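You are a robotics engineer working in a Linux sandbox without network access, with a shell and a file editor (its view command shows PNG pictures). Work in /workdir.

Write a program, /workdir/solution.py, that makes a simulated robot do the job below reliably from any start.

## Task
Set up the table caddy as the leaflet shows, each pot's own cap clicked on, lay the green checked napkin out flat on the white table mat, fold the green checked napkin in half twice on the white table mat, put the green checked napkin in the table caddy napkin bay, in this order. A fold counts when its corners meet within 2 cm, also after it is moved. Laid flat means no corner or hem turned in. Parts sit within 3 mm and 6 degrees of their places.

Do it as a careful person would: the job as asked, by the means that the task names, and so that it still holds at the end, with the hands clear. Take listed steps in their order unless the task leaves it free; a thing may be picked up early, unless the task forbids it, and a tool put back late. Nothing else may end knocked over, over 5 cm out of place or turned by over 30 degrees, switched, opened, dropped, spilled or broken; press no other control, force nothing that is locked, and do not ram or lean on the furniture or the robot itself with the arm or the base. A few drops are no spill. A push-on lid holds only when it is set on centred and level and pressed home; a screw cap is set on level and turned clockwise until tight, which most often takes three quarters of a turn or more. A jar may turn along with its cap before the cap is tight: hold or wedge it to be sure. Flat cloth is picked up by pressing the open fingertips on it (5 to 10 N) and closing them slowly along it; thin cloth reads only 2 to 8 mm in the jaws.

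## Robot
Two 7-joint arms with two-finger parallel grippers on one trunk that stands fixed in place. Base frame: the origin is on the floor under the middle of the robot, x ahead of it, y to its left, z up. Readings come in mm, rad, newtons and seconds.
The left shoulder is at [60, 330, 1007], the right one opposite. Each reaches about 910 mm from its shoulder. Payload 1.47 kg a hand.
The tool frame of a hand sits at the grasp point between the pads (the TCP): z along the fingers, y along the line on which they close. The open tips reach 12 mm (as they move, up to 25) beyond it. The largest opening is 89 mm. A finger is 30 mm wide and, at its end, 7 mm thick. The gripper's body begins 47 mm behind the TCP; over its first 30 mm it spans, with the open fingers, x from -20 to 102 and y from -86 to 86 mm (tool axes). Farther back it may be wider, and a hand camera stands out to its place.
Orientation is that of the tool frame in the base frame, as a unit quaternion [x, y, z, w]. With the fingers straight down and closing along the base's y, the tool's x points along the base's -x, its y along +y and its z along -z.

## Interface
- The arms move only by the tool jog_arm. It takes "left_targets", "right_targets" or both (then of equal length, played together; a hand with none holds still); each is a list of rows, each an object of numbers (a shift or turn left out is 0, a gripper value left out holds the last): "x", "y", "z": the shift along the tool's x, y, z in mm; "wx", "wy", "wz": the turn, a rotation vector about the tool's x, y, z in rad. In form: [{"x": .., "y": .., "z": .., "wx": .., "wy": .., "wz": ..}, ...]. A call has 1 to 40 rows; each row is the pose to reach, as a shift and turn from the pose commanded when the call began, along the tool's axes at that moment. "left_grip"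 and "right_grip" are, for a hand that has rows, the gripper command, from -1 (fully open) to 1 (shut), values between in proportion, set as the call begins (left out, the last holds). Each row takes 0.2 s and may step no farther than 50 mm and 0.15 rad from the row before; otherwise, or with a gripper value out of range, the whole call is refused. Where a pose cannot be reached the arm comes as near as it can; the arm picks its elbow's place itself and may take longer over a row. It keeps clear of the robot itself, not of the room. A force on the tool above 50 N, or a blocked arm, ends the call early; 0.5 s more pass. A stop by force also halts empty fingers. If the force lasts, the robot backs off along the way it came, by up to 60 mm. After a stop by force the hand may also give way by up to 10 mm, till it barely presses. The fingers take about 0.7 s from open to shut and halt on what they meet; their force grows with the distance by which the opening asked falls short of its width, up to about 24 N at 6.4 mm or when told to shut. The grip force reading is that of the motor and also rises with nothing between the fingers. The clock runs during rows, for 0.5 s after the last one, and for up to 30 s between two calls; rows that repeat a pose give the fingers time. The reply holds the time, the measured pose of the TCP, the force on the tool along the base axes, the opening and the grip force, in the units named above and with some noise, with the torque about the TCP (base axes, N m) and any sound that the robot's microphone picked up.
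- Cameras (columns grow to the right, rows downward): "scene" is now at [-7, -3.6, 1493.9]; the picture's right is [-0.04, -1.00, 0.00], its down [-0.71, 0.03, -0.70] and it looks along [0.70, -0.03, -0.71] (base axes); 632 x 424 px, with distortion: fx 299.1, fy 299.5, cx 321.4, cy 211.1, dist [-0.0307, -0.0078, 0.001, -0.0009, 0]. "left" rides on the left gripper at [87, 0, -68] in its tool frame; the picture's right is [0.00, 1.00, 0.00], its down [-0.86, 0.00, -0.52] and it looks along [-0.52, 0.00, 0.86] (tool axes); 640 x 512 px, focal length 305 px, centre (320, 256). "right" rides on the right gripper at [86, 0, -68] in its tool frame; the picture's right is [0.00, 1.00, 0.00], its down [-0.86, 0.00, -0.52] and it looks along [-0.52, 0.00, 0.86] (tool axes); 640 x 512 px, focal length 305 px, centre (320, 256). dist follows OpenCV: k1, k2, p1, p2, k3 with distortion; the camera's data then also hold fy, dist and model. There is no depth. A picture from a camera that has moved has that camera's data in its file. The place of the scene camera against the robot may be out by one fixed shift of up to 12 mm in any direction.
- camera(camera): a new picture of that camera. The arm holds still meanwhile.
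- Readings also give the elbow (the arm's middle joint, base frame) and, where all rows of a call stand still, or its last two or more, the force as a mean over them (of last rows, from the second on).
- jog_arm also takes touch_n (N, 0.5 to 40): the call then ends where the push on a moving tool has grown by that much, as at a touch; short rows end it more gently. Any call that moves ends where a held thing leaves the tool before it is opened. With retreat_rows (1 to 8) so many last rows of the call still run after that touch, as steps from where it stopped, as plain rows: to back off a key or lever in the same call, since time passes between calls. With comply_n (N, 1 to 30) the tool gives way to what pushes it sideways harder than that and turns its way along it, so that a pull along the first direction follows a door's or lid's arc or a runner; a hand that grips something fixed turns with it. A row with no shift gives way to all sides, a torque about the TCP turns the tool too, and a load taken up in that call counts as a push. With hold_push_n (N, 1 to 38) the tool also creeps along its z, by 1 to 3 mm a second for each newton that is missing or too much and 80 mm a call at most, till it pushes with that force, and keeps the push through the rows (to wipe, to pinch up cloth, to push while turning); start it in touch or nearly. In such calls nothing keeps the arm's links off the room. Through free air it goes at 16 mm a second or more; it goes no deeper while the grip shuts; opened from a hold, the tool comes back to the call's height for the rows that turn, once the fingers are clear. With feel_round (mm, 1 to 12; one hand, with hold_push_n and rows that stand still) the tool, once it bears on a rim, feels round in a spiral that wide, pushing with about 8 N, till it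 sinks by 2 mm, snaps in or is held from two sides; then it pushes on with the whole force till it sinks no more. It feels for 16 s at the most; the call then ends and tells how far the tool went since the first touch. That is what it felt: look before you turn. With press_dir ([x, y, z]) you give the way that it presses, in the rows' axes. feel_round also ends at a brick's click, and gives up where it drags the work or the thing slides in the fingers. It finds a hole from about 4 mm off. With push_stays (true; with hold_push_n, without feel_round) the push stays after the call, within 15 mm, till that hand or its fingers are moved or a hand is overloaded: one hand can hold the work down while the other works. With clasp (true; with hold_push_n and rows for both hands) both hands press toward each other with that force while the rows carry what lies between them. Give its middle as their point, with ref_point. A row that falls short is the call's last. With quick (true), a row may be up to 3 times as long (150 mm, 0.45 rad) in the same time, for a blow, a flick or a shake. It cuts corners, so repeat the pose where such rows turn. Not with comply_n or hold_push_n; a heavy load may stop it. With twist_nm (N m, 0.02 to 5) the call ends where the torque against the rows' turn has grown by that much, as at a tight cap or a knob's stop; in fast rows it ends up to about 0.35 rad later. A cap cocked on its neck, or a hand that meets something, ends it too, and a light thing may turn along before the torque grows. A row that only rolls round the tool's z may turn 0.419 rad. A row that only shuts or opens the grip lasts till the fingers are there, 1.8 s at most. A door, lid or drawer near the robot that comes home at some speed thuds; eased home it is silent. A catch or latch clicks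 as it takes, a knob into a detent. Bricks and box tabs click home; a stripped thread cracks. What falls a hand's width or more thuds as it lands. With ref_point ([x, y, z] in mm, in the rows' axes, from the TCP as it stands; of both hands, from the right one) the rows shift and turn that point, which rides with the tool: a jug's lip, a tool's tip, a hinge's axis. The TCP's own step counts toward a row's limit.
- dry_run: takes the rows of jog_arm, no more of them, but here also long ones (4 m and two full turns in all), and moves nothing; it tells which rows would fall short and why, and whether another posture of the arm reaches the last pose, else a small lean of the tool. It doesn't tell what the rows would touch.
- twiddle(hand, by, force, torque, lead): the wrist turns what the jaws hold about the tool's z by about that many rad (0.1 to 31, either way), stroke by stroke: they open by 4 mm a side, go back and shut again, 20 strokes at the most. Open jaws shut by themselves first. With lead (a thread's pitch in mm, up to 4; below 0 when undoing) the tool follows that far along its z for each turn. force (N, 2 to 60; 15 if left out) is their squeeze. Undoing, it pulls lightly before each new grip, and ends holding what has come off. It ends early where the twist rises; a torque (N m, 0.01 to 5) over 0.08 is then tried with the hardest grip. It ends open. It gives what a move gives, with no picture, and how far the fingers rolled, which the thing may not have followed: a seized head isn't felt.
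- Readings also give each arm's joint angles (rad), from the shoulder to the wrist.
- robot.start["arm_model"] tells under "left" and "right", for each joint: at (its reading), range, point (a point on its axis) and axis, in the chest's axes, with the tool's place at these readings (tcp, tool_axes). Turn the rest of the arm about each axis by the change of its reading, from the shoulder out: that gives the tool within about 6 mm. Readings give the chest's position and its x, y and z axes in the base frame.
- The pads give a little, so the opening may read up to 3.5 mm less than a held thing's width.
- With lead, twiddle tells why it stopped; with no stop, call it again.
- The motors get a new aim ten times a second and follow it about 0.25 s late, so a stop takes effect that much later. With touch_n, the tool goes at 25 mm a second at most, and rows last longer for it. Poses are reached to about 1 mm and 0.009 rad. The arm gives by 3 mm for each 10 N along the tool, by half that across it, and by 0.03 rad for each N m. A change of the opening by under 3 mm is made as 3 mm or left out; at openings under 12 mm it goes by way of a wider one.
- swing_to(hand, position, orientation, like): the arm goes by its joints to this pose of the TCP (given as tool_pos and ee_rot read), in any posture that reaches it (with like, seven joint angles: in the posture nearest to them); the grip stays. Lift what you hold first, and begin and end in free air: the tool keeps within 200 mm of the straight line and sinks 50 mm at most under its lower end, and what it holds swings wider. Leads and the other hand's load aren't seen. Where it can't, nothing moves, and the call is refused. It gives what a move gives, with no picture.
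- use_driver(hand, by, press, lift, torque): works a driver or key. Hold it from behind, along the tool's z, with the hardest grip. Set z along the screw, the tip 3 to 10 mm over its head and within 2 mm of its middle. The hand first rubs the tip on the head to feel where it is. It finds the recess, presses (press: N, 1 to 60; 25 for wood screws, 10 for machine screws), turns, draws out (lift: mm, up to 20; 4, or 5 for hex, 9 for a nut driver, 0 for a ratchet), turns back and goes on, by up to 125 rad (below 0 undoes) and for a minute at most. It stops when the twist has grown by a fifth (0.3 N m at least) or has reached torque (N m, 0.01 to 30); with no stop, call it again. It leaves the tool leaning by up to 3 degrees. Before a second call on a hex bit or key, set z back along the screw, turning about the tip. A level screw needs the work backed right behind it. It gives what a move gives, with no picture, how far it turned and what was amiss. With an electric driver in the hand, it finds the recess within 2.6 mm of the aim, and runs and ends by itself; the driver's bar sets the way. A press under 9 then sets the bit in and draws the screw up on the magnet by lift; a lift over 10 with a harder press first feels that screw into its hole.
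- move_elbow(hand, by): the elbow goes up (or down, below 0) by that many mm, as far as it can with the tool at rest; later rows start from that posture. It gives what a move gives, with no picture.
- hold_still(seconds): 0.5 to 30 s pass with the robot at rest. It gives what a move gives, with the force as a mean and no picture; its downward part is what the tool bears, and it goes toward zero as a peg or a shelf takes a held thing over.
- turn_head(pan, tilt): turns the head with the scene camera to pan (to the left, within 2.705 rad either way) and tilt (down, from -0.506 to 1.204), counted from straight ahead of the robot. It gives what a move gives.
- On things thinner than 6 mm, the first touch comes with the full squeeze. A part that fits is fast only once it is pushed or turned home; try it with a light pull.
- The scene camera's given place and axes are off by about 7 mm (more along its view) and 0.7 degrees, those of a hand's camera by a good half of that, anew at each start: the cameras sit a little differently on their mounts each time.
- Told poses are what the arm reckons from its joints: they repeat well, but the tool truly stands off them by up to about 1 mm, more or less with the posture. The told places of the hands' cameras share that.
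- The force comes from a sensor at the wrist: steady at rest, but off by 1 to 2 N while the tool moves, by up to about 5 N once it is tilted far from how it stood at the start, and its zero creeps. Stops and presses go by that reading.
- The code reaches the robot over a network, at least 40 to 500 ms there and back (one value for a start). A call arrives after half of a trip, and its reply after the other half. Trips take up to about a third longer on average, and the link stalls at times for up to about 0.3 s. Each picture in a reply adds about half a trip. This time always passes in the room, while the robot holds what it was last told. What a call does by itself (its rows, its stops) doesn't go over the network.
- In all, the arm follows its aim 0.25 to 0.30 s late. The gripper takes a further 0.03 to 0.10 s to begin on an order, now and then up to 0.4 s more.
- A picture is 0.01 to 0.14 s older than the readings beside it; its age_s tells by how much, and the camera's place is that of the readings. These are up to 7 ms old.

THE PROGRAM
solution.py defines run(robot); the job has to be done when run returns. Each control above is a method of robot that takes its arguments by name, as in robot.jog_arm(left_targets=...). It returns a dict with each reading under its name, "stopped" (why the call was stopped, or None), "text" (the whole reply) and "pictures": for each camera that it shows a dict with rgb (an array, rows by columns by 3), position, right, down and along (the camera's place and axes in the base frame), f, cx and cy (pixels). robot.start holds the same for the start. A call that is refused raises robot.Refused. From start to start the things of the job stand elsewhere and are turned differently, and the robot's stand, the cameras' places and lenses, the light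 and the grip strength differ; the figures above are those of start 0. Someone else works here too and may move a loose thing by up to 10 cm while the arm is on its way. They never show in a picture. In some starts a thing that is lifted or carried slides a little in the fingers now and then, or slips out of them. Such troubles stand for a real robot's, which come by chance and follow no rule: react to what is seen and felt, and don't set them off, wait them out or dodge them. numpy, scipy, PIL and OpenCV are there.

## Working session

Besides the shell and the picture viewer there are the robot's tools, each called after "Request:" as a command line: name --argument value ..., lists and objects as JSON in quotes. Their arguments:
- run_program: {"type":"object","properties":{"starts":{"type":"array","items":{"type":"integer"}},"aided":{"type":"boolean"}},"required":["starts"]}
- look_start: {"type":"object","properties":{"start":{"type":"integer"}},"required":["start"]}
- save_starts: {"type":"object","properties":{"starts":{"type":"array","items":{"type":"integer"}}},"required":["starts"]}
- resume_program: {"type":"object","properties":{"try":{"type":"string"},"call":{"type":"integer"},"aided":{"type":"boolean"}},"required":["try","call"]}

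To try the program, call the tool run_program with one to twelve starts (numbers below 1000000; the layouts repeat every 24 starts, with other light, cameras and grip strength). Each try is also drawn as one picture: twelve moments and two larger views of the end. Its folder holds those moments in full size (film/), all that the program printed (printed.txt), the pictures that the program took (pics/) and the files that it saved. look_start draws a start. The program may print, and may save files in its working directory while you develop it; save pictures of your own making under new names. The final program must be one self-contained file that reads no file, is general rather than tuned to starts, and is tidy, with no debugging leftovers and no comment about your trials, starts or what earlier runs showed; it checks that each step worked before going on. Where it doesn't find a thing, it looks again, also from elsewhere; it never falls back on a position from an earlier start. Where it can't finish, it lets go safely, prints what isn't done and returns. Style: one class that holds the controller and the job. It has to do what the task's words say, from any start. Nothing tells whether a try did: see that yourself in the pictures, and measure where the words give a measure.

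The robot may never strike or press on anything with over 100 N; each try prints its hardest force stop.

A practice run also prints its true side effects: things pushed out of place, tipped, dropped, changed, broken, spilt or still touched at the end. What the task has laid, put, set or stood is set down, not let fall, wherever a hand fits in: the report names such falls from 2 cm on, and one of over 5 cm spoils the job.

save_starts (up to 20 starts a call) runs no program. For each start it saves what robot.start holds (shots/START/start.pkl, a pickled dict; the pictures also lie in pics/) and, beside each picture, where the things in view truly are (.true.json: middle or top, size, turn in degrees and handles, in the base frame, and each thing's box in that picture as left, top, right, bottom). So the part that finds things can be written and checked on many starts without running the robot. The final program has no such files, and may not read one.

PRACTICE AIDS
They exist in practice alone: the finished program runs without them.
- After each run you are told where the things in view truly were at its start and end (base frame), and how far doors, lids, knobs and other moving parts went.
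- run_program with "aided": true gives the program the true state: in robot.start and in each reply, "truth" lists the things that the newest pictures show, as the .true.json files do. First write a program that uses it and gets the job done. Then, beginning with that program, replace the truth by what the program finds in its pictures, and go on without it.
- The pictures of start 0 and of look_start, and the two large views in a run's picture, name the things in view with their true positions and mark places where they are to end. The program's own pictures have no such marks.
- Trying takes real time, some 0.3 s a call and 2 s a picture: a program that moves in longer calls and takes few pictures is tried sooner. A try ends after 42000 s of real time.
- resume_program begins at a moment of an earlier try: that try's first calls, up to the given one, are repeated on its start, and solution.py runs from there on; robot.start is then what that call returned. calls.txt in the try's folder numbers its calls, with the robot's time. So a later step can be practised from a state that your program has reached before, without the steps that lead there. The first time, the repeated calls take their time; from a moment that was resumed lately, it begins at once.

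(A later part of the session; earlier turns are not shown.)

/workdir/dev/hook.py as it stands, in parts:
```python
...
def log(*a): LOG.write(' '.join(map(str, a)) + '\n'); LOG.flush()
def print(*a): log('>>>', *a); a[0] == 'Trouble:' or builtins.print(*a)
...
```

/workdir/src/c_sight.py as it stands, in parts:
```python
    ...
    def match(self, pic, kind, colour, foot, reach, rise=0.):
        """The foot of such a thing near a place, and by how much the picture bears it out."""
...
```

```bash
cd /workdir && cat src/a_head.py | sed -n 1,124p; cat src/b_arms.py
```

```text
"""Set up the table caddy, then spread the napkin, fold it twice and lay it in the caddy's bay.

Lengths are in mm and angles in degrees, in the robot's base frame. A hand's pose is
[x, y, z, yaw, lean x, lean y]: the place of its closed fingertips, the heading of its camera
side, and the way and angle that the fingers point off straight down.
"""
from contextlib import suppress

import cv2
import numpy as np
from scipy.ndimage import gaussian_filter1d, median_filter
from scipy.optimize import least_squares
from scipy.spatial.transform import Rotation

STEPS = ('set up the caddy', 'lay the napkin flat', 'fold it twice', 'put it in its bay')

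LEFT, RIGHT = 'left', 'right'
HANDS = (LEFT, RIGHT)
SIDE = {LEFT: 1, RIGHT: -1}
SHOULDER = {LEFT: np.array([60., 330., 1007.]), RIGHT: np.array([60., -330., 1007.])}
UPPER_ARM, FOREARM, WRIST_OFFSET, WRIST_TO_TIP = 297.7, 351.2, 76., 271.
TIP = 24.                        # from the TCP to the closed fingertips
CAMERA = np.array([86., 0., -68. - TIP])
WIDE = 89.
PARK = {LEFT: (680, 390, 900), RIGHT: (600, -330, 960)}
UP = np.array([0., 0., 1.])

# Heights of the table, the parts board, the caddy's floor, its wells' rim and a fitted cap's foot.
TABLE, BOARD, FLOOR, RIM, CAP_SEAT = 740., 748., 746., 762., 797.
WELL_PITCH, WELLS_TO_BAY, BAY = 66., 134., 200.
MAT, NAPKIN, STRIPE = 380., 333., 9.         # the mat's and the napkin's side, a pale stripe's width
HALF = NAPKIN / 2
COLOURS = ('white', 'red', 'green')          # salt, pepper, picks: the leaflet's order, left to right
CAP_HOLES = {'white': (8, 7.3), 'red': (8, 7.3), 'green': (1, 9.)}   # count, distance from the middle

# Taking cloth by its faces: how far it hangs over the table's edge, and how the hands come at it.
HEM_OVERHANG, CREASE_OVERHANG, SCOOP_TILT, SCOOP_OPENING = 26., 23., 50, 52
SPLAY = {LEFT: 0, RIGHT: 16}
SCOOP_POSTURE = {LEFT: [1.1, 0.6, -0.7, 2.6, 0.1, -0.7], RIGHT: [1.2, 0.6, -0.55, 2.5, 0., -0.7]}
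LOWER_TIP = [(-35, 30), (-35, -32), (-15, -28), (-5, -16), (-4, 4)]   # its way, from the table's edge
TAB_FALL = 30.5                  # how far beyond the fingertips such a hem comes to lie
PINCH_OPENING, PEEL_OPENING = 44, 36         # to pinch up cloth, and to pinch up its top layer alone

# Round things as convex pieces, each a list of rings (radius, height).
NECK = [[(15, 49.8), (15, 58.4), (13.6, 60)], [(11.9, 60)]]
SHAPES = {
    'pot': [[(17.4, 0), (17.9, 1), (17.9, 49.8)]] + NECK,
    'sunk pot': [[(17.9, RIM - FLOOR), (17.9, 49.8)]] + NECK,
    'cap': [[(18, 0), (17.6, 12.1), (16.1, 14)], [(16.1, 14)]],
    'well': [[(18.6, 0)]],
}
WAIST = {'pot': 30., 'cap': 7.}  # from a part's foot to its middle
HOLD = {'pot': 27., 'cap': 2.}   # and to the fingertips that hold it
YAWS = (-70, 150)                # the hand's headings at the wells
CIRCLE = np.array([[np.cos(a), np.sin(a), 0] for a in np.linspace(0, 2 * np.pi, 48, endpoint=False)])

# The table as a grid of places to search.
CELL = 2.
GRID = np.stack(np.meshgrid(np.arange(440, 1020, CELL), np.arange(-680, 560, CELL), indexing='ij'), -1)


def unit(v):
    return np.asarray(v, float) / max(np.linalg.norm(v), 1e-9)


def gap(a, b):
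    """Distance between two places, seen from above."""
    return float(np.hypot(a[0] - b[0], a[1] - b[1]))


def heading(v):
    return float(np.degrees(np.arctan2(v[1], v[0])))


def toward(angle):
    return np.array([np.cos(np.radians(angle)), np.sin(np.radians(angle))])


def wrap(angle, period=360):
    return (angle + period / 2) % period - period / 2


def tipped(axis):
    """The shortest turn from straight up to an axis."""
    return Rotation.from_rotvec(np.arccos(np.clip(axis[2], -1, 1)) * np.r_[toward(heading(axis) + 90), 0])


def pose(xy, z, yaw, lean=(0, 0)):
    return np.array([xy[0], xy[1], z, yaw, lean[0], lean[1]], float)


def moved(q, shift):
    return q + np.r_[shift, np.zeros(len(q) - len(shift))]


def raised(q, dz):
    return moved(q, dz * UP)


def attitude(q):
    """The tool frame's orientation at a pose."""
    return (Rotation.from_rotvec([q[5], -q[4], 0], degrees=True)
            * Rotation.from_euler('xz', [180, q[3]], degrees=True))


class CaddyJob:
    """Drives both arms through the job. A step that goes wrong raises RuntimeError and is tried again."""

    def __init__(self, robot):
        self.robot = robot
        self.state = dict(robot.start)
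        self.done = 0                    # how many of the job's steps are done
        self.heard_snap = False
        self.mount = np.zeros(6)         # how the right camera sits off its told place
        self.caddy = None                # (middle well, heading from the wells into the bay)
        self.slots = ['well'] * 3        # what tops each well: 'well', 'sunk pot' or 'cap'
        self.parts = {}                  # (kind, colour): foot of a part that is still loose
        self.board_yaw = 0.
        self.carried = None              # (foot in the tool frame, where it was taken from)
        self.mat = self.edge = None      # the mat's middle, the x of the table's front edge
        self.napkin = None               # its corners as last seen: near and far, each left and right
        self.loose_end = None            # where a corner of it was last left lying
        self.layered = False             # whether it may lie in layers
        self.relays = 0                  # how often in a row it was laid again from its far corners

    # ------------------------------------------------------------------ arms

    def call(self, name, **args):
        try:
            reply = getattr(self.robot, name)(**args)
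        except self.robot.Refused as refusal:
            raise RuntimeError(f'{name} was refused: {refusal}') from refusal
        self.state.update(reply)
        self.heard_snap |= any('heard' in line and ('snap' in line or 'click' in line)
                               for line in reply['text'].splitlines())
        return reply

    def frame(self, hand):
        return np.array(self.state[hand + '_tool_pos'], float), Rotation.from_quat(self.state[hand + '_ee_rot'])

    def width(self, hand):
        return self.state[hand + '_grip_width']

    def at(self, hand):
        """The hand's measured pose."""
        tcp, turn = self.frame(hand)
        return self.pose_of(hand, tcp + TIP * turn.apply(UP), turn)

    @staticmethod
    def pose_of(hand, tip, turn):
        """The pose with the fingertips at a place and the tool frame turned so."""
        fingers = turn.apply(UP)
        lean = unit(fingers[:2]) * np.degrees(np.arccos(np.clip(-fingers[2], -1, 1)))
        upright = Rotation.from_rotvec([lean[1], -lean[0], 0], degrees=True).inv() * turn
        outward = heading(tip - SHOULDER[hand])
        return pose(tip, tip[2], outward + wrap(heading(upright.apply([1, 0, 0])) - outward), lean)

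    @staticmethod
    def posture(hand, q):
        """How far the wrist is from the shoulder at a pose, and how far the upper arm tips forward."""
        fingers = attitude(q).apply(UP)
        wrist = q[:3] - WRIST_TO_TIP * fingers - SHOULDER[hand]
        wrist -= WRIST_OFFSET * unit(wrist - fingers * (wrist @ fingers))
        span = np.linalg.norm(wrist)
        bend = (UPPER_ARM ** 2 + span ** 2 - FOREARM ** 2) / (2 * UPPER_ARM * span)
        return span, np.degrees(np.arccos(wrist[2] / span) - np.arccos(np.clip(bend, -1, 1)))

    def within_reach(self, hand, q, span):
        """The pose, leant outward till the arm reaches it or inward till the elbow stays in front."""
        if span is None:
            return q
        q = q.copy()
        offset = q[:3] - SHOULDER[hand]
        outward = unit(offset[:2])
        most = 74 + heading([np.linalg.norm(offset[:2]), offset[2]])
        while self.posture(hand, q)[0] > span and q[4:] @ outward < most:
            q[4:] += 0.5 * outward
        while self.posture(hand, q)[1] < 26.2 and self.posture(hand, q)[0] < span - 3 and q[4:] @ outward > -40:
            q[4:] -= 0.5 * outward
        return q

    def rows_along(self, paths, step, span):
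        """Tool frames, a row apart, along each hand's list of poses; span None keeps their leans."""
        def frames(poses):
            return {h: (q[:3] - TIP * attitude(q).apply(UP), attitude(q)) for h, q in poses.items()}

        def pieces(a, b, length, angle):
            return int(np.ceil(max(max(np.linalg.norm(b[h][0] - a[h][0]) / length,
                                       (a[h][1].inv() * b[h][1]).magnitude() / angle, 1e-6) for h in a)))

        here = {h: self.at(h) for h in paths}
        knots = [{h: self.frame(h) for h in paths}]
        for leg in zip(*paths.values()):
            there = {h: self.within_reach(h, q, span) for h, q in zip(paths, leg)}
            count = max(pieces(frames(here), frames(there), step, 0.14),
                        *(int(abs(there[h][3] - here[h][3]) / 8) + 1 for h in paths))
            knots += [frames({h: self.within_reach(h, here[h] + (there[h] - here[h]) * i / count, span and span + 15)
                              for h in paths}) for i in range(1, count)] + [frames(there)]
            here = there
        rows = []
        for a, b in zip(knots, knots[1:]):
            count = pieces(a, b, min(49, 1.3 * step), 0.147)
            rows += [{h: (a[h][0] + (b[h][0] - a[h][0]) * i / count,
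                          a[h][1] * Rotation.from_rotvec((a[h][1].inv() * b[h][1]).as_rotvec() * i / count))
                      for h in paths} for i in range(1, count + 1)]
        return rows

    def jog(self, rows, grip, **options):
        """Play rows of tool frames in one call; grip is the opening that all its hands take."""
        for hand in rows[0]:
            tcp, turn = self.frame(hand)
            steps = [np.r_[turn.inv().apply(row[hand][0] - tcp), (turn.inv() * row[hand][1]).as_rotvec()] for row in rows]
            options[hand + '_targets'] = [dict(zip(('x', 'y', 'z', 'wx', 'wy', 'wz'), s.tolist())) for s in steps]
            if grip is not None:
                options[hand + '_grip'] = 1 - 2 * grip / WIDE
        return self.call('jog_arm', **options)['stopped']

    def move(self, paths, grip=None, step=48, span=605, wait=0, **options):
        """Take the hands through their poses in free air, after so many rows of waiting for the grip."""
        rows = [{h: self.frame(h) for h in paths}] * wait + self.rows_along(paths, step, span)
        for first in range(0, max(len(rows) - 1, 1), 39):
            stopped = self.jog(rows[first:first + 40], grip, **options)
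            if stopped:
                raise RuntimeError(f'a move was stopped: {stopped}')
        if any(np.linalg.norm(self.frame(h)[0] - rows[-1][h][0]) > 30 for h in paths):
            raise RuntimeError('a move fell short')

    def shift(self, shifts, rows=1, grip=None, **options):
        """Shift the hands in straight lines; returns why the call ended early, if it did."""
        start = {h: self.frame(h) for h in shifts}
        return self.jog([{h: (start[h][0] + np.asarray(shifts[h], float) * i / rows, start[h][1]) for h in shifts}
                         for i in range(1, rows + 1)], grip, **options)

    def grip(self, hand, opening):
        self.shift({hand: 0 * UP}, grip=opening)

    def rise(self, hands, z, grip=None):
        """Take the hands straight up to at least this height."""
        for _ in range(3):
            lacking = {h: max(z - self.at(h)[2], 0) * UP for h in hands}
            most = max(shift[2] for shift in lacking.values())
            if most < 5 or not self.shift(lacking, int(most / 40) + 1, grip):
                return

    def press_down(self, hand):
        """Straight down, in the hand's tool axes."""
        return self.frame(hand)[1].inv().apply(-UP).tolist()

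    def swing(self, hand, q, like=None):
        """Go to a pose by the joints, ending near the given joint angles, else with the elbow up and in front."""
        if like is None:
            q = self.within_reach(hand, q, 605)
            outward = heading(q[:3] - SHOULDER[hand])
            like = [-SIDE[hand] * np.radians(outward), 0.4, 0, 1.4, 0, 1.0, SIDE[hand] * np.radians(wrap(q[3] - outward))]
        try:
            self.call('swing_to', hand=hand, position=(q[:3] - TIP * attitude(q).apply(UP)).tolist(),
                      orientation=attitude(q).as_quat().tolist(), like=like)
        except RuntimeError:
            self.move({hand: [q]}, span=None)

    def park(self, hand):
        self.swing(hand, pose(PARK[hand], PARK[hand][2], 0))

    def withdraw(self, hand):
        """Open the hand and take it out of the way."""
        self.grip(hand, 58)
        self.rise([hand], 880)
        self.park(hand)
```

```bash
cd /workdir && cat > tools/pinches.py <<'EOF'
import sys,glob,re,ast,numpy as np
# fold-1 pinches: lean, distance inside the true hem, width, and the fold's outcome
for run in sys.argv[1:]:
  for d in sorted(glob.glob(f'/workdir/runs/{int(run):03d}_*'),key=lambda d:int(re.findall(r'\d+',d)[-1])):
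    L=open(d+'/log.txt').read().split('\n'); s=d.split('start')[-1]
    for i,l in enumerate(L):
        m=re.match(r'\s+napkin flat (\[\[.*\]\])',l)
        if not m: continue
        K=np.array(ast.literal_eval(m[1]))
        seg=L[i+1:i+26]
        if len(seg)<3 or 'hover' not in seg[1]: continue
        hov=re.findall(r'([lr])(\[[-\d,]+\])',seg[1]); H={h:np.array(ast.literal_eval(v)) for h,v in hov}
        ys=np.sort(K[:,1]); inside={'l':ys[2:].mean()-H['l'][1],'r':H['r'][1]-ys[:2].mean()}
        w={}; z={}
        for t in seg[:11]:
            m=re.match(r'#\d+ t=\d+ shift<pinch ([lr])(\[[-\d,]+\]) w=(\S+) Fz=\S+ e=\S+( !.*)?$',t)
            if m: w[m[1]]=float(m[3]); z[m[1]]=ast.literal_eval(m[2])[2]
        f=None
        for t in seg:
            m=re.match(r'\s+napkin fold1 (\[\[.*\]\])',t)
            if m:
                Q=np.array(ast.literal_eval(m[1])); D=np.linalg.norm(Q[:,None]-Q[None],axis=2); f=round(min(max(D[0,1],D[2,3]),max(D[0,3],D[1,2]))); break
            if 'Trouble' in t: break
        print(run,s,'R x',H['r'][0],'y',H['r'][1],'lean',H['r'][5],'in',inside['r'],'w',w.get('r'),'z',z.get('r'),'| L lean',H['l'][4:],'in',inside['l'],'w',w.get('l'),'| fold',f)
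EOF
python3 tools/pinches.py 28 29 31 32 36 37 | sort -k9,9n | awk '{print}' | sort -t' ' -k9,9n | head -120
```

```text
37 116 R x 704 y -64 lean 5 in 16.5 w 7.7 z 744 | L lean [0 0] in 16.0 w 1.9 | fold 48
31 66 R x 715 y -68 lean 11 in 15.0 w 2.6 z 745 | L lean [0 0] in 20.5 w 1.9 | fold 8
29 57 R x 716 y -59 lean 12 in 15.5 w 3.2 z 744 | L lean [0 0] in 22.5 w 2.4 | fold 8
29 59 R x 716 y -58 lean 12 in 19.0 w 2.3 z 745 | L lean [0 0] in 21.5 w 2.1 | fold 6
31 60 R x 716 y -65 lean 12 in 16.0 w 2.3 z 745 | L lean [0 0] in 21.5 w 1.9 | fold 8
31 68 R x 718 y -65 lean 12 in 15.5 w 2.0 z 745 | L lean [0 0] in 20.0 w 2.0 | fold 6
37 108 R x 713 y -53 lean 12 in 18.5 w 2.0 z 745 | L lean [0 0] in 20.5 w 2.4 | fold 6
37 108 R x 714 y -57 lean 12 in 15.0 w 2.4 z 745 | L lean [0 0] in 21.5 w 2.4 | fold 4
37 116 R x 714 y -55 lean 12 in 17.5 w 1.9 z 745 | L lean [0 0] in 20.5 w 1.9 | fold 7
28 14 R x 715 y -57 lean 13 in 17.5 w 4.8 z 745 | L lean [0 0] in 20.5 w 4.1 | fold 4
28 18 R x 716 y -55 lean 13 in 18.5 w 2.0 z 746 | L lean [0 0] in 16.0 w 2.0 | fold 27
29 48 R x 716 y -61 lean 13 in 16.5 w 5.1 z 745 | L lean [0 0] in 23.5 w 2.4 | fold 8
29 50 R x 718 y -61 lean 13 in 19.5 w 2.2 z 745 | L lean [0 0] in 20.5 w 2.5 | fold 10
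29 53 R x 717 y -57 lean 13 in 18.0 w 2.7 z 745 | L lean [0 0] in 18.0 w 2.4 | fold 9
32 80 R x 716 y -60 lean 13 in 18.5 w 1.9 z 745 | L lean [0 0] in 19.5 w 1.9 | fold 8
37 106 R x 716 y -60 lean 13 in 16.0 w 2.0 z 745 | L lean [0 0] in 19.0 w 2.0 | fold 6
37 107 R x 715 y -56 lean 13 in 15.5 w 2.4 z 745 | L lean [0 0] in 20.5 w 2.0 | fold 4
28 12 R x 718 y -60 lean 14 in 17.5 w 2.0 z 744 | L lean [0 0] in 18.5 w 2.0 | fold 8
28 14 R x 716 y -52 lean 14 in 18.0 w 2.4 z 745 | L lean [0 0] in 19.0 w 2.0 | fold 13
28 15 R x 716 y -54 lean 14 in 15.0 w 2.1 z 745 | L lean [0 0] in 20.0 w 2.1 | fold 9
28 20 R x 716 y -52 lean 14 in 19.0 w 1.9 z 745 | L lean [0 0] in 20.5 w 1.9 | fold 6
31 64 R x 715 y -53 lean 14 in 17.0 w 2.0 z 745 | L lean [0 0] in 23.0 w 2.0 | fold 9
31 70 R x 718 y -62 lean 14 in 16.5 w 2.2 z 745 | L lean [0 0] in 21.0 w 2.5 | fold 7
31 71 R x 719 y -58 lean 14 in 18.0 w 1.9 z 745 | L lean [0 0] in 21.0 w 1.9 | fold 3
32 82 R x 717 y -49 lean 14 in 18.0 w 2.0 z 745 | L lean [0 0] in 23.0 w 2.0 | fold 3
36 98 R x 717 y -55 lean 14 in 16.5 w 2.9 z 745 | L lean [0 0] in 20.0 w 5.8 | fold 12
37 107 R x 716 y -54 lean 14 in 16.5 w 2.4 z 745 | L lean [0 0] in 16.5 w 2.0 | fold 19
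37 109 R x 718 y -57 lean 14 in 18.5 w 5.6 z 746 | L lean [0 0] in 20.5 w 2.4 | fold 4
28 12 R x 717 y -54 lean 15 in 18.0 w 2.8 z 744 | L lean [0 0] in 17.5 w 2.0 | fold 7
28 13 R x 720 y -58 lean 15 in 17.0 w 2.8 z 745 | L lean [0 0] in 21.0 w 2.4 | fold 8
28 18 R x 716 y -47 lean 15 in 22.0 w 2.0 z 747 | L lean [0 0] in 10.0 w 2.0 | fold 36
28 21 R x 717 y -54 lean 15 in 18.0 w 2.0 z 747 | L lean [0 0] in 19.0 w 2.0 | fold 8
29 56 R x 719 y -61 lean 15 in 15.0 w 2.0 z 745 | L lean [0 0] in 23.5 w 2.0 | fold 10
31 61 R x 718 y -62 lean 15 in 19.0 w 4.0 z 744 | L lean [0 0] in 19.5 w 2.1 | fold 6
31 63 R x 721 y -65 lean 15 in 16.0 w 2.2 z 746 | L lean [0 0] in 21.0 w 2.2 | fold 9
36 101 R x 718 y -54 lean 15 in 18.5 w 2.1 z 745 | L lean [0 0] in 22.5 w 2.1 | fold 8
36 95 R x 716 y -52 lean 15 in 19.5 w 5.5 z 746 | L lean [0 0] in 22.5 w 2.4 | fold 5
36 96 R x 717 y -59 lean 15 in 16.0 w 2.0 z 746 | L lean [0 0] in 21.5 w 2.0 | fold 8
37 113 R x 717 y -50 lean 15 in 13.5 w 2.1 z 746 | L lean [0 0] in 21.5 w 2.1 | fold 6
37 115 R x 716 y -58 lean 15 in 16.5 w 2.0 z 745 | L lean [0 0] in 22.0 w 2.3 | fold 7
28 21 R x 717 y -49 lean 16 in 21.0 w 4.8 z 747 | L lean [0 0] in 12.5 w 2.9 | fold 30
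29 51 R x 719 y -54 lean 16 in 18.0 w 2.0 z 746 | L lean [0 0] in 23.0 w 2.4 | fold 9
32 74 R x 721 y -59 lean 16 in 18.5 w 2.7 z 745 | L lean [0 0] in 23.5 w 1.9 | fold 7
32 75 R x 720 y -56 lean 16 in 16.5 w 1.9 z 746 | L lean [0 0] in 22.5 w 1.9 | fold 6
36 104 R x 718 y -54 lean 16 in 17.5 w 3.8 z 745 | L lean [0 0] in 23.5 w 2.1 | fold 7
37 114 R x 719 y -53 lean 16 in 19.5 w 2.0 z 745 | L lean [0 0] in 20.0 w 5.6 | fold 9
28 22 R x 721 y -57 lean 17 in 16.5 w 2.0 z 746 | L lean [0 0] in 21.0 w 2.4 | fold 9
29 49 R x 721 y -58 lean 17 in 20.5 w 1.9 z 747 | L lean [0 0] in 20.0 w 1.9 | fold 8
36 102 R x 719 y -56 lean 17 in 16.5 w 1.9 z 745 | L lean [0 0] in 22.0 w 1.9 | fold 7
36 94 R x 720 y -57 lean 17 in 18.5 w 2.0 z 746 | L lean [0 0] in 22.5 w 2.0 | fold 7
37 110 R x 720 y -55 lean 17 in 18.0 w 0.0 z 744 | L lean [0 0] in 23.5 w 2.1 | fold None
37 111 R x 719 y -54 lean 17 in 16.5 w 3.5 z 745 | L lean [0 0] in 20.0 w 5.1 | fold 9
37 112 R x 717 y -45 lean 17 in 18.0 w 2.9 z 745 | L lean [0 0] in 20.0 w 2.4 | fold 10
37 113 R x 718 y -42 lean 17 in 13.0 w 2.1 z 747 | L lean [0 0] in 16.5 w 2.1 | fold 12
32 76 R x 718 y -41 lean 18 in 19.0 w 2.0 z 746 | L lean [0 0] in 20.0 w 2.3 | fold 6
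32 78 R x 718 y -42 lean 18 in 18.0 w 2.0 z 745 | L lean [0 0] in 22.5 w 2.0 | fold 8
36 100 R x 721 y -54 lean 18 in 19.5 w 2.2 z 746 | L lean [0 0] in 20.5 w 2.2 | fold 3
36 97 R x 721 y -58 lean 18 in 17.0 w 3.2 z 745 | L lean [0 0] in 20.5 w 2.1 | fold 6
37 113 R x 723 y -47 lean 18 in 15.0 w 0.0 z 746 | L lean [0 0] in 19.5 w 0.9 | fold None
37 114 R x 716 y -42 lean 18 in 20.0 w 4.0 z 745 | L lean [0 0] in 18.5 w 2.3 | fold 16
37 115 R x 723 y -62 lean 18 in 18.5 w 2.0 z 746 | L lean [0 0] in 25.0 w 1.2 | fold 88
28 17 R x 720 y -40 lean 19 in 19.5 w 2.0 z 747 | L lean [0 0] in 20.5 w 2.4 | fold 8
32 72 R x 720 y -51 lean 19 in 17.0 w 2.8 z 747 | L lean [0 0] in 24.5 w 4.4 | fold 5
32 81 R x 721 y -51 lean 19 in 18.0 w 1.9 z 746 | L lean [0 0] in 23.0 w 1.9 | fold 6
32 83 R x 719 y -49 lean 19 in 18.0 w 4.0 z 746 | L lean [0 0] in 26.0 w 2.1 | fold 8
36 99 R x 719 y -45 lean 19 in 17.5 w 4.0 z 746 | L lean [0 0] in 22.5 w 2.3 | fold 11
37 111 R x 720 y -47 lean 19 in 18.0 w 2.6 z 746 | L lean [0 0] in 18.5 w 1.9 | fold 14
37 115 R x 722 y -55 lean 19 in 12.0 w 2.0 z 747 | L lean [0 0] in 21.5 w 0.9 | fold 47
29 55 R x 719 y -38 lean 20 in 16.0 w 2.5 z 747 | L lean [0 0] in 22.0 w 2.5 | fold 10
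31 65 R x 721 y -45 lean 20 in 18.0 w 3.5 z 746 | L lean [0 0] in 21.5 w 1.9 | fold 9
32 77 R x 720 y -48 lean 20 in 18.0 w 2.9 z 746 | L lean [0 0] in 24.5 w 2.0 | fold 7
36 93 R x 721 y -56 lean 20 in 16.5 w 3.2 z 746 | L lean [0 0] in 19.0 w 2.0 | fold 5
37 106 R x 723 y -51 lean 20 in 18.5 w 2.0 z 746 | L lean [0 0] in 18.0 w 2.0 | fold 11
28 19 R x 726 y -57 lean 21 in 15.0 w 3.2 z 747 | L lean [0 0] in 22.0 w 2.3 | fold 9
37 109 R x 726 y -60 lean 21 in 17.0 w 0.0 z 746 | L lean [0 0] in 20.5 w 2.0 | fold None
37 110 R x 726 y -62 lean 21 in 16.5 w 2.1 z 747 | L lean [0 0] in 20.5 w 1.6 | fold 61
37 115 R x 725 y -56 lean 21 in 19.0 w 2.3 z 746 | L lean [0 0] in 20.5 w 2.0 | fold 75
37 105 R x 729 y -61 lean 24 in 14.0 w 2.4 z 746 | L lean [0 0] in 22.5 w 1.9 | fold 5
37 116 R x 727 y -46 lean 24 in 19.5 w 1.9 z 748 | L lean [0 0] in 17.0 w 1.9 | fold 36
```

```bash
cd /workdir && grep -h "napkin flat\|napkin fold1\|napkin fold2\|napkin edge2\|napkin turned" runs/037_start{105,113,110,115,116,107,109}/log.txt | cut -c1-150 | sed 's/\.0//g'; cat tools/multi.py | head -40
```

```text
   napkin flat [[558, -72, 741], [883, -74, 749], [885, 254, 744], [551, 257, 741]] 0.99 749
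   napkin flat [[894, -71, 741], [566, -79, 741], [558, 252, 741], [889, 257, 743]] 1 745
   napkin fold1 [[738, -70, 744], [740, -67, 744], [739, 266, 741], [741, 262, 744]] 0.51 751
   napkin turned [[526, -22, 744], [535, -31, 745], [865, -29, 741], [856, -32, 743]] 0.5 751
   napkin edge2 [[485, -22, 731], [491, -28, 737], [820, -2, 741], [811, -6, 743]] 0.51 750
   napkin fold2 [[778, 9, 752], [766, 15, 755], [819, -3, 741], [810, -6, 743]] 0.25 761
   napkin fold2 [[778, 9, 752], [766, 15, 755], [819, -3, 741], [810, -6, 743]] 0.25 761
   napkin fold2 [[736, 6, 741], [708, 2, 754], [686, -14, 741], [700, -27, 741]] 0.28 766
   napkin flat [[555, -59, 741], [617, 238, 741], [853, 233, 741], [889, -56, 754]] 0.88 771
   napkin flat [[549, -58, 741], [881, -64, 747], [883, 263, 741], [550, 271, 741]] 0.98 747
   napkin flat [[887, -65, 741], [553, -59, 745], [563, 267, 751], [893, 264, 747]] 1 751
   napkin flat [[552, -64, 743], [886, -63, 741], [886, 267, 741], [553, 268, 741]] 1 747
   napkin fold1 [[739, -58, 741], [743, -54, 741], [739, 279, 741], [743, 275, 741]] 0.5 748
   napkin turned [[540, -30, 741], [543, -32, 741], [871, -11, 741], [867, -15, 741]] 0.51 749
   napkin edge2 [[485, -16, 727], [486, -17, 730], [816, -17, 741], [812, -21, 741]] 0.52 749
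   napkin fold2 [[787, -25, 747], [844, -15, 743], [825, -16, 741], [823, -19, 741]] 0.26 777
   napkin fold2 [[787, -25, 747], [844, -15, 743], [825, -16, 741], [823, -19, 741]] 0.26 777
   napkin fold2 [[698, -33, 755], [670, 56, 740], [630, 45, 741], [708, -11, 741]] 0.24 794
   napkin flat [[554, -47, 747], [885, -63, 741], [885, 265, 741], [553, 272, 741]] 0.98 750
   napkin fold1 [[733, -54, 741], [744, -58, 741], [742, 273, 742], [741, 275, 741]] 0.5 756
   napkin turned [[535, -11, 741], [531, -20, 741], [861, -19, 742], [863, -20, 741]] 0.5 756
   napkin edge2 [[497, -10, 727], [494, -18, 724], [817, -15, 742], [818, -15, 741]] 0.5 756
   napkin fold2 [[816, 1, 757], [831, -6, 757], [819, -14, 742], [821, -16, 741]] 0.26 761
   napkin flat [[554, -71, 741], [886, -75, 745], [886, 251, 743], [549, 258, 741]] 0.98 746
   napkin flat [[894, -75, 741], [560, -82, 741], [555, 251, 741], [891, 254, 749]] 0.98 749
   napkin fold1 [[739, -62, 742], [744, -72, 744], [700, 252, 741], [723, 201, 765]] 0.46 773
   napkin flat [[555, -75, 741], [886, -74, 745], [884, 253, 741], [549, 255, 741]] 0.99 747
   napkin fold1 [[738, -67, 741], [740, -71, 747], [742, 265, 741], [739, 265, 741]] 0.5 747
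   napkin flat [[891, -79, 741], [558, -82, 741], [556, 251, 741], [892, 253, 741]] 1 745
   napkin fold1 [[736, -59, 741], [648, -60, 741], [708, 253, 741], [741, 265, 742]] 0.46 764
   napkin flat [[556, -73, 741], [855, -46, 744], [886, 246, 741], [554, 256, 741]] 0.97 750
   napkin flat [[889, -75, 743], [573, -59, 764], [560, 251, 741], [893, 258, 741]] 0.98 764
   napkin fold1 [[734, -63, 744], [700, -30, 741], [713, 250, 741], [741, 265, 741]] 0.44 763
   napkin flat [[560, -88, 741], [872, -50, 741], [882, 249, 741], [548, 242, 741]] 0.99 750
   napkin flat [[890, -75, 742], [560, -75, 749], [559, 253, 741], [892, 256, 741]] 0.98 749
   napkin fold1 [[736, -72, 741], [662, -63, 741], [707, 257, 741], [741, 254, 741]] 0.48 768
   napkin flat [[552, -73, 741], [885, -72, 744], [882, 250, 744], [547, 257, 741]] 0.99 749
   napkin fold1 [[738, -67, 741], [740, -72, 746], [739, 261, 746], [738, 266, 742]] 0.5 749
   napkin turned [[536, -26, 741], [531, -28, 746], [861, -32, 747], [865, -29, 742]] 0.52 749
   napkin edge2 [[489, -29, 736], [483, -31, 738], [815, -21, 747], [819, -18, 742]] 0.5 747
   napkin fold2 [[806, -23, 744], [813, -21, 745], [814, -21, 744], [817, -19, 741]] 0.26 758
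   napkin flat [[893, 261, 741], [561, 259, 751], [562, -66, 745], [894, -65, 744]] 0.98 751
   napkin fold1 [[742, 257, 741], [729, 250, 741], [710, -83, 741], [714, -47, 742]] 0.48 771
   napkin flat [[552, 251, 741], [884, 243, 741], [876, -87, 741], [548, -74, 748]] 1 748
   napkin fold1 [[735, 261, 741], [735, 267, 741], [757, -60, 741], [716, -36, 741]] 0.52 758
   napkin flat [[554, -71, 741], [883, -72, 741], [883, 255, 741], [548, 258, 741]] 0.98 749
   napkin fold1 [[736, -67, 741], [738, -71, 741], [741, 263, 742], [739, 264, 741]] 0.49 749
   napkin flat [[552, -65, 741], [885, -76, 741], [883, 253, 741], [552, 262, 742]] 0.99 746
   napkin fold1 [[739, -63, 741], [740, -70, 741], [738, 263, 741], [722, 253, 740]] 0.5 752
   napkin turned [[539, -33, 741], [531, -34, 741], [862, -31, 741], [853, -15, 740]] 0.5 749
   napkin edge2 [[491, -29, 731], [486, -29, 727], [812, -27, 741], [804, -11, 740]] 0.5 748
   napkin fold2 [[812, -27, 744], [827, -25, 745], [811, -28, 742], [803, -12, 740]] 0.26 764
   napkin flat [[555, -70, 741], [888, -73, 741], [888, 253, 741], [551, 261, 741]] 0.99 749
   napkin flat [[893, -75, 741], [559, -79, 741], [557, 252, 741], [894, 257, 742]] 1 745
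   napkin flat [[556, -76, 741], [890, -75, 741], [890, 252, 741], [555, 257, 741]] 1 746
   napkin fold1 [[740, -66, 741], [744, -65, 741], [733, 269, 742], [730, 268, 741]] 0.5 754
   napkin turned [[528, -30, 741], [526, -29, 741], [859, -30, 742], [859, -27, 741]] 0.5 752
   napkin edge2 [[489, -33, 733], [487, -33, 734], [819, -31, 741], [819, -28, 741]] 0.51 752
   napkin fold2 [[814, -26, 744], [815, -34, 742], [816, -34, 741], [818, -30, 741]] 0.26 762
import sys,glob,pickle,cv2,numpy as np,re
sys.path.insert(0,'/workdir/tools')
from geo import *
# multi.py run cols scale mode idx...   (mode: raw | ortho) rows=idx, cols=starts
run=sys.argv[1]; cols=int(sys.argv[2]); sc=float(sys.argv[3]); mode=sys.argv[4]
a=run.split('_')
ds=sorted(glob.glob(f'/workdir/runs/{int(a[0]):03d}_*'),key=lambda d:int(re.findall(r'\d+',d)[-1]))
if len(a)>1: ds=[d for d in ds if d.split('start')[-1] in a[1:]]
ims=[]
for key in sys.argv[5:]:
  for d in ds:
    fs=sorted(glob.glob(d+'/p[0-9]*.pkl'),key=lambda f:int(re.findall(r'/p(\d+)',f)[-1]))
    if key.lstrip('-').isdigit(): sel=[fs[int(key)-(int(key)>0)]] if abs(int(key))<=len(fs) else []
    elif key.endswith('^'): sel=[f for f in fs if key[:-1] in f.split('/')[-1]][:1]
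    elif key.endswith('$'): sel=[f for f in fs if key[:-1] in f.split('/')[-1]][-1:]
    else: sel=[f for f in fs if key in f.split('/')[-1]]
    for f in sel:
        D=pickle.load(open(f,'rb'))
        if mode!='raw':
            box=(490,950,-130,450) if mode=='ortho' else tuple(map(int,mode.split(',')))
            c=ortho(D['pic'],*box,743,sc)[:,:,::-1].copy()
            for t in D.get('truth') or []:
                for i,q in enumerate(t.get('own_corners',[])):
                    uv=(int((box[3]-q[1])*sc),int((box[1]-q[0])*sc)); cv2.circle(c,uv,3,(0,0,255),-1); cv2.putText(c,str(i),uv,0,0.5,(0,0,255),1)
        else:
            im=D['pic']['rgb'][:,:,::-1]
            c=np.zeros((512,640,3),np.uint8); c[:im.shape[0],:im.shape[1]]=im
            c=cv2.resize(c,None,fx=sc,fy=sc,interpolation=cv2.INTER_CUBIC if sc>1 else cv2.INTER_AREA)
        cv2.putText(c,d.split('start')[-1]+' '+f.split('/')[-1][:-4],(4,16),0,0.55,(0,255,255),1); ims.append(c)
while len(ims)%cols: ims.append(ims[0]*0)
cv2.imwrite('/workdir/view/a.png',np.vstack([np.hstack(ims[i:i+cols]) for i in range(0,len(ims),cols)]))
```

```bash
cd /workdir && ls runs/037_start110/*.pkl | xargs -n1 basename | tr '\n' ' '; echo; ls runs/037_start115/*.pkl | xargs -n1 basename | tr '\n' ' '; echo;  ls runs/037_start116/*.pkl | xargs -n1 basename | tr '\n' ' '; echo; ls runs/037_start106/*.pkl | xargs -n1 basename | tr '\n' ' '
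```

```text
p01_survey.pkl p02_survey.pkl p03_survey.pkl p04_pick_part.pkl p05_seat_part.pkl p06_put_pot.pkl p07_pick_part.pkl p08_seat_part.pkl p09_put_pot.pkl p10_pick_part.pkl p11_seat_part.pkl p12_put_pot.pkl p13_pick_part.pkl p14_seat_part.pkl p15_put_cap.pkl p16_pick_part.pkl p17_seat_part.pkl p18_put_cap.pkl p19_pick_part.pkl p20_seat_part.pkl p21_put_cap.pkl p22_look_down.pkl p23_look_down.pkl p24_kite.pkl p25_mid.pkl p26_laid.pkl p27_flat.pkl p28_look_down.pkl p29_look_down.pkl p30_laid.pkl p31_flat.pkl p32_fold1.pkl p33_look_down.pkl p34_laid.pkl p35_look_down.pkl p36_look_down.pkl p37_look_down.pkl p38_kite.pkl p39_kite.pkl p40_mid.pkl p41_kite.pkl p42_kite.pkl p43_kite.pkl p44_kite.pkl p45_kite.pkl p46_kite.pkl p47_kite.pkl p48_kite.pkl p49_mid.pkl 
p01_survey.pkl p02_survey.pkl p03_survey.pkl p04_pick_part.pkl p05_seat_part.pkl p06_put_pot.pkl p07_pick_part.pkl p08_seat_part.pkl p09_put_pot.pkl p10_pick_part.pkl p11_seat_part.pkl p12_put_pot.pkl p13_pick_part.pkl p14_seat_part.pkl p15_put_cap.pkl p16_pick_part.pkl p17_seat_part.pkl p18_put_cap.pkl p19_pick_part.pkl p20_survey.pkl p21_survey.pkl p22_survey.pkl p23_examine.pkl p24_examine.pkl p25_examine.pkl p26_seat_part.pkl p27_put_cap.pkl p28_look_down.pkl p29_look_down.pkl p30_kite.pkl p31_mid.pkl p32_laid.pkl p33_flat.pkl p34_fold1.pkl p35_look_down.pkl p36_laid.pkl p37_flat.pkl p38_fold1.pkl p39_look_down.pkl p40_look_down.pkl p41_kite.pkl p42_mid.pkl p43_laid.pkl p44_flat.pkl p45_look_down.pkl p46_look_down.pkl p47_laid.pkl p48_flat.pkl p49_fold1.pkl p50_look_down.pkl p51_laid.pkl p52_flat.pkl p53_look_down.pkl p54_look_down.pkl p55_laid.pkl p56_flat.pkl p57_fold1.pkl p58_look_down.pkl 
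p01_survey.pkl p02_survey.pkl p03_survey.pkl p04_pick_part.pkl p05_seat_part.pkl p06_put_pot.pkl p07_pick_part.pkl p08_seat_part.pkl p09_put_pot.pkl p10_pick_part.pkl p11_seat_part.pkl p12_put_pot.pkl p13_pick_part.pkl p14_seat_part.pkl p15_put_cap.pkl p16_pick_part.pkl p17_seat_part.pkl p18_put_cap.pkl p19_pick_part.pkl p20_seat_part.pkl p21_put_cap.pkl p22_put_cap.pkl p23_look_down.pkl p24_look_down.pkl p25_kite.pkl p26_mid.pkl p27_laid.pkl p28_flat.pkl p29_fold1.pkl p30_turned.pkl p31_edge2.pkl p32_fold2.pkl p33_edge.pkl p34_put_in_bay.pkl p35_end.pkl p36_look_down.pkl p37_look_down.pkl p38_look_down.pkl p39_look_down.pkl p40_look_down.pkl p41_look_down.pkl p42_kite.pkl p43_kite.pkl p44_kite.pkl p45_kite.pkl p46_mid.pkl p47_kite.pkl p48_kite.pkl p49_mid.pkl p50_laid.pkl p51_flat.pkl p52_fold1.pkl p53_look_down.pkl p54_laid.pkl p55_flat.pkl p56_fold1.pkl p57_look_down.pkl 
p01_survey.pkl p02_survey.pkl p03_survey.pkl p04_pick_part.pkl p05_seat_part.pkl p06_put_pot.pkl p07_pick_part.pkl p08_seat_part.pkl p09_put_pot.pkl p10_pick_part.pkl p11_seat_part.pkl p12_seat_part.pkl p13_seat_part.pkl p14_put_pot.pkl p15_pick_part.pkl p16_seat_part.pkl p17_put_cap.pkl p18_put_cap.pkl p19_pick_part.pkl p20_seat_part.pkl p21_put_cap.pkl p22_pick_part.pkl p23_seat_part.pkl p24_put_cap.pkl p25_put_cap.pkl p26_look_down.pkl p27_look_down.pkl p28_kite.pkl p29_mid.pkl p30_laid.pkl p31_flat.pkl p32_fold1.pkl p33_look_down.pkl p34_laid.pkl p35_look_down.pkl p36_kite.pkl p37_kite.pkl p38_kite.pkl p39_kite.pkl p40_kite.pkl p41_kite.pkl p42_mid.pkl p43_laid.pkl p44_flat.pkl p45_fold1.pkl p46_turned.pkl p47_edge2.pkl p48_fold2.pkl p49_edge.pkl p50_put_in_bay.pkl p51_end.pkl p52_look_down.pkl p53_look_down.pkl p54_look_down.pkl p55_look_down.pkl p56_look_down.pkl p57_look_down.pkl p58_look_down.pkl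 p59_look_down.pkl p60_look_down.pkl p61_look_down.pkl p62_look_down.pkl p63_kite.pkl p64_kite.pkl p65_mid.pkl p66_kite.pkl 
```

```bash
cd /workdir && python3 tools/multi.py 37_110_115_116_106 5 0.75 490,950,-130,330 fold1
```

```text
(no output)
```

View /workdir/view/a.png

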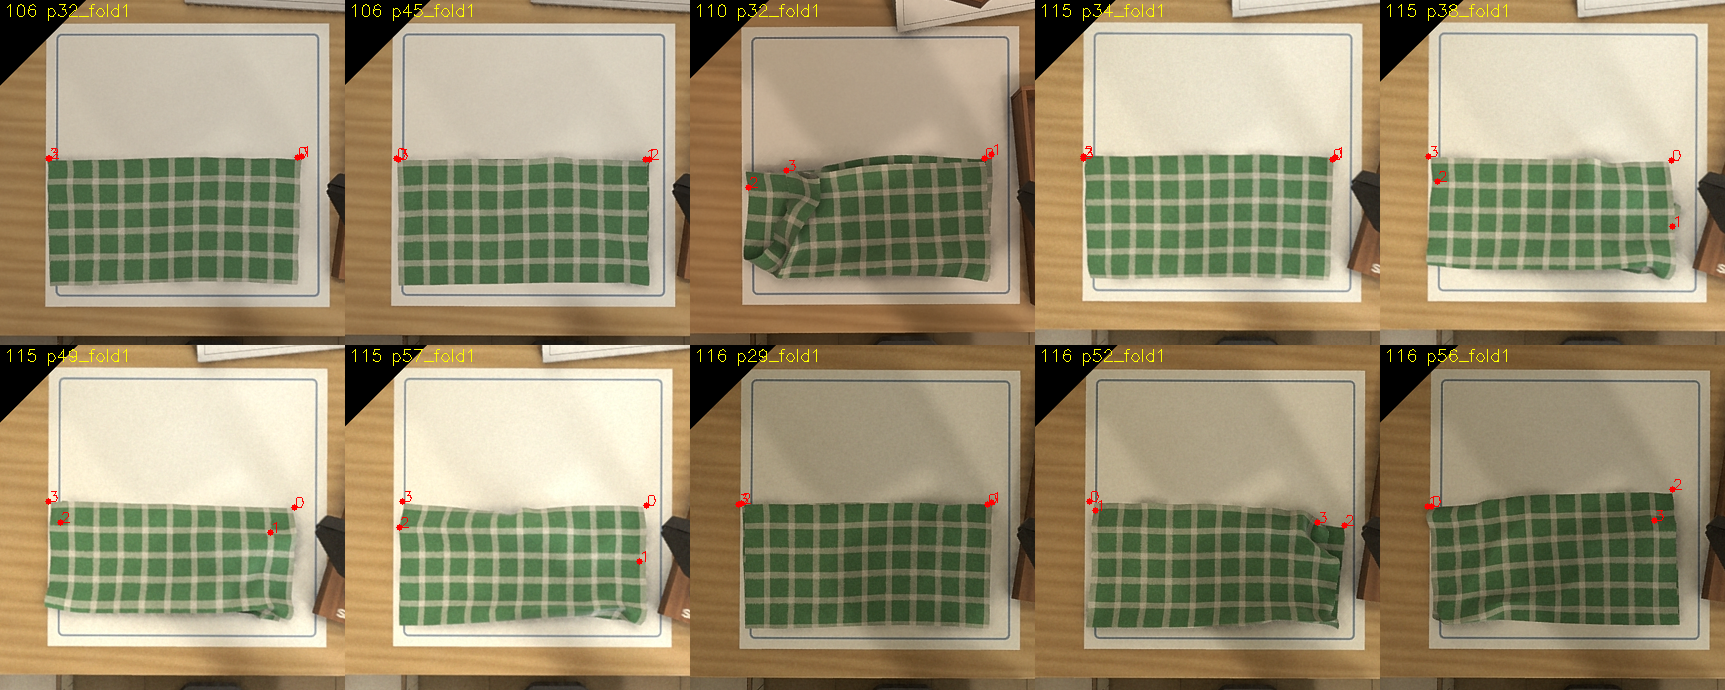

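```bash
cd /workdir && awk '/^#/{n=substr($1,2)+0} n>=172 && n<=206' runs/037_start106/log.txt | cut -c1-260; cat tools/offline.py
```

```text
#172 t=384 shift<press_on r[718,-60,744,90,0,13] w=43.9 Fz=6.3 e=-290
#173 t=386 shift<pinch r[719,-60,745,91,1,13] w=2.0 Fz=7.1 e=-290
#174 t=388 shift<pinch l[724,233,766,90,0,0] w=2.0 Fz=-0.4 e=266 r[716,-60,763,91,0,13] w=2.0 Fz=0.3 e=-290
#175 t=393 move<carry_cloth l[590,240,749,90,30,0] w=2.0 Fz=0.1 e=261 r[589,-54,750,90,30,0] w=2.0 Fz=0.1 e=-225
#176 t=397 move<fold_once l[619,241,901,90,0,0] w=30.0 Fz=-0.1 e=261 r[618,-54,899,90,0,0] w=30.0 Fz=0.3 e=-260
#177 t=400 swing<park l[681,390,900,0,0,0] w=30.0 Fz=-0.2 e=349
#178 t=402 move<look_down r[625,49,1005,45,22,22] w=88.8 Fz=-0.1 e=-269
   look p32_fold1 after #179
   napkin fold1 [[740.0, -67.0, 741.0], [741.0, -72.0, 745.0], [739.0, 264.0, 747.0], [739.0, 265.0, 741.0]] 0.5 747.0
   CORNERS [[[573, 273], [577, -71]], [[739, 276], [743, -76]]]
>>> Trouble: the napkin does not lie as it should
#180 t=404 shift<let_go l[681,390,900,0,0,0] w=58.1 Fz=0.0 e=349 r[626,49,1007,45,22,22] w=57.8 Fz=0.1 e=-269
#181 t=404 swing<park l[681,390,900,0,0,0] w=58.1 Fz=0.3 e=349
#182 t=406 move<look_down r[681,111,1006,45,22,22] w=88.8 Fz=0.0 e=-227
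   look p33_look_down after #183
   napkin look_down [[740.0, -67.0, 741.0], [741.0, -72.0, 745.0], [739.0, 264.0, 747.0], [739.0, 265.0, 741.0]] 0.5 747.0
#184 t=410 move<hover l[709,258,754,87,0,0] w=39.9 Fz=0.1 e=274 r[694,-17,758,87,0,8] w=39.6 Fz=-0.2 e=-242
#185 t=411 shift<press_on l[709,258,743,87,0,0] w=39.9 Fz=1.1 e=273
#186 t=412 shift<press_on l[710,258,742,87,0,0] w=40.3 Fz=7.2 e=274
#187 t=418 shift<pinch l[710,257,743,87,0,0] w=2.3 Fz=6.3 e=274
#188 t=420 shift<press_on r[695,-16,744,87,0,8] w=39.6 Fz=1.3 e=-241
#189 t=421 shift<press_on r[696,-16,743,87,1,8] w=39.9 Fz=6.4 e=-241
#190 t=426 shift<pinch r[697,-16,744,87,1,8] w=3.6 Fz=7.1 e=-240
#191 t=427 shift<pinch l[710,257,768,87,0,0] w=2.3 Fz=-0.7 e=275 r[695,-17,764,87,0,8] w=3.6 Fz=-0.2 e=-241
#192 t=430 move<carry_cloth l[699,239,1086,90,13,-2] w=2.3 Fz=0.3 e=290 r[699,-23,1085,90,22,11] w=3.6 Fz=-0.1 e=-270
#193 t=431 shift<stretch l[699,251,1084,90,13,-2] w=2.3 Fz=0.1 e=294 r[699,-33,1085,90,22,11] w=3.6 Fz=-0.2 e=-275
   STRETCH 350 285
#194 t=434 move<carry_cloth l[875,249,1052,90,45,-4] w=2.3 Fz=0.4 e=285 r[875,-33,1053,90,57,21] w=3.3 Fz=-0.2 e=-263
#195 t=438 move<carry_cloth l[490,219,758,90,-3,1] w=2.3 Fz=0.5 e=281 r[493,-61,755,90,0,0] w=3.3 Fz=0.3 e=-271
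#196 t=442 move<lay_toward_robot l[595,228,900,90,0,0] w=36.3 Fz=0.2 e=288 r[595,-52,902,90,0,0] w=36.3 Fz=0.1 e=-271
#197 t=445 swing<park l[680,390,900,0,0,0] w=36.3 Fz=0.0 e=346
#198 t=447 move<look_down r[614,49,1007,45,20,20] w=88.8 Fz=0.1 e=-274
   look p34_laid after #199
   napkin laid [[504.0, -118.0, 741.0], [498.0, -104.0, 636.0], [493.0, 225.0, 674.0], [718.0, 79.0, 743.0]] 0.43 759.0
#200 t=451 move<hover l[647,118,767,14,51,12] w=0.0 Fz=1.1 e=150 r[543,-90,766,14,51,13] w=0.0 Fz=-0.1 e=-253
#201 t=452 shift<press_on l[647,119,753,14,51,12] w=0.0 Fz=1.9 e=147
#202 t=454 shift<press_on r[545,-90,754,14,51,13] w=0.0 Fz=1.3 e=-254
#203 t=455 shift<press_on l[648,119,753,14,51,12] w=0.0 Fz=6.1 e=146 r[544,-89,754,14,51,13] w=0.0 Fz=6.2 e=-254
#204 t=460 move<drag l[842,200,753,14,50,12] w=0.0 Fz=6.0 e=229 r[820,-34,753,14,50,12] w=0.0 Fz=4.6 e=-212 ! right hand out of reach, approached as far as the arm can: row 21 (row 21: the arm is stretched; short by 12.0
   ! SHORT left 21 0 [ 0.4  1.1 -0.4  1.3 -1.3  0.1  1.9]
   ! SHORT right 40 0 [ 0.5  1.2 -0.4  1.1 -1.4 -0.1  1.7]
>>> Trouble: a move fell short
#205 t=462 shift<let_go l[842,200,753,14,51,13] w=57.8 Fz=1.0 e=228 r[820,-35,753,14,51,13] w=57.8 Fz=0.1 e=-211
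#206 t=464 shift<rise l[842,201,876,14,50,13] w=57.8 Fz=0.7 e=258 r[820,-34,876,14,50,12] w=57.8 Fz=0.0 e=-259
"""job = offline.job(); pic = offline.pic(job, pkl)"""
import sys, os, glob, pickle, numpy as np, types
from scipy.spatial.transform import Rotation
np.set_printoptions(precision=1, suppress=True, linewidth=200, legacy='1.25')
G = {}; exec(''.join(open(f).read() for f in sorted(glob.glob('/workdir/src/*.py'))), G)
def job():
    j = G['CaddyJob'](types.SimpleNamespace(start={})); j.edge = 505.; j.mat = np.array([735, 79.]); j.caddy = (np.array([600., -230]), 0.); return j
def pic(j, f):
    D = pickle.load(open(f, 'rb')); j.state = dict(D['read']); j.mount = np.array(D.get('mount', np.zeros(6)))
    j.call = lambda *a, **k: {'pictures': {'right': D['pic']}}
    for b in D.get('truth') or []:
        if b['name'] == 'table caddy napkin bay': j.caddy = (np.array(b['top'][:2]) - 134 * G['toward'](b['yaw'] + 90), b['yaw'] + 90)
    t = [t for t in D.get('truth') or [] if 'own_corners' in t]
    return j.look(), (t[0] if t else None)
```

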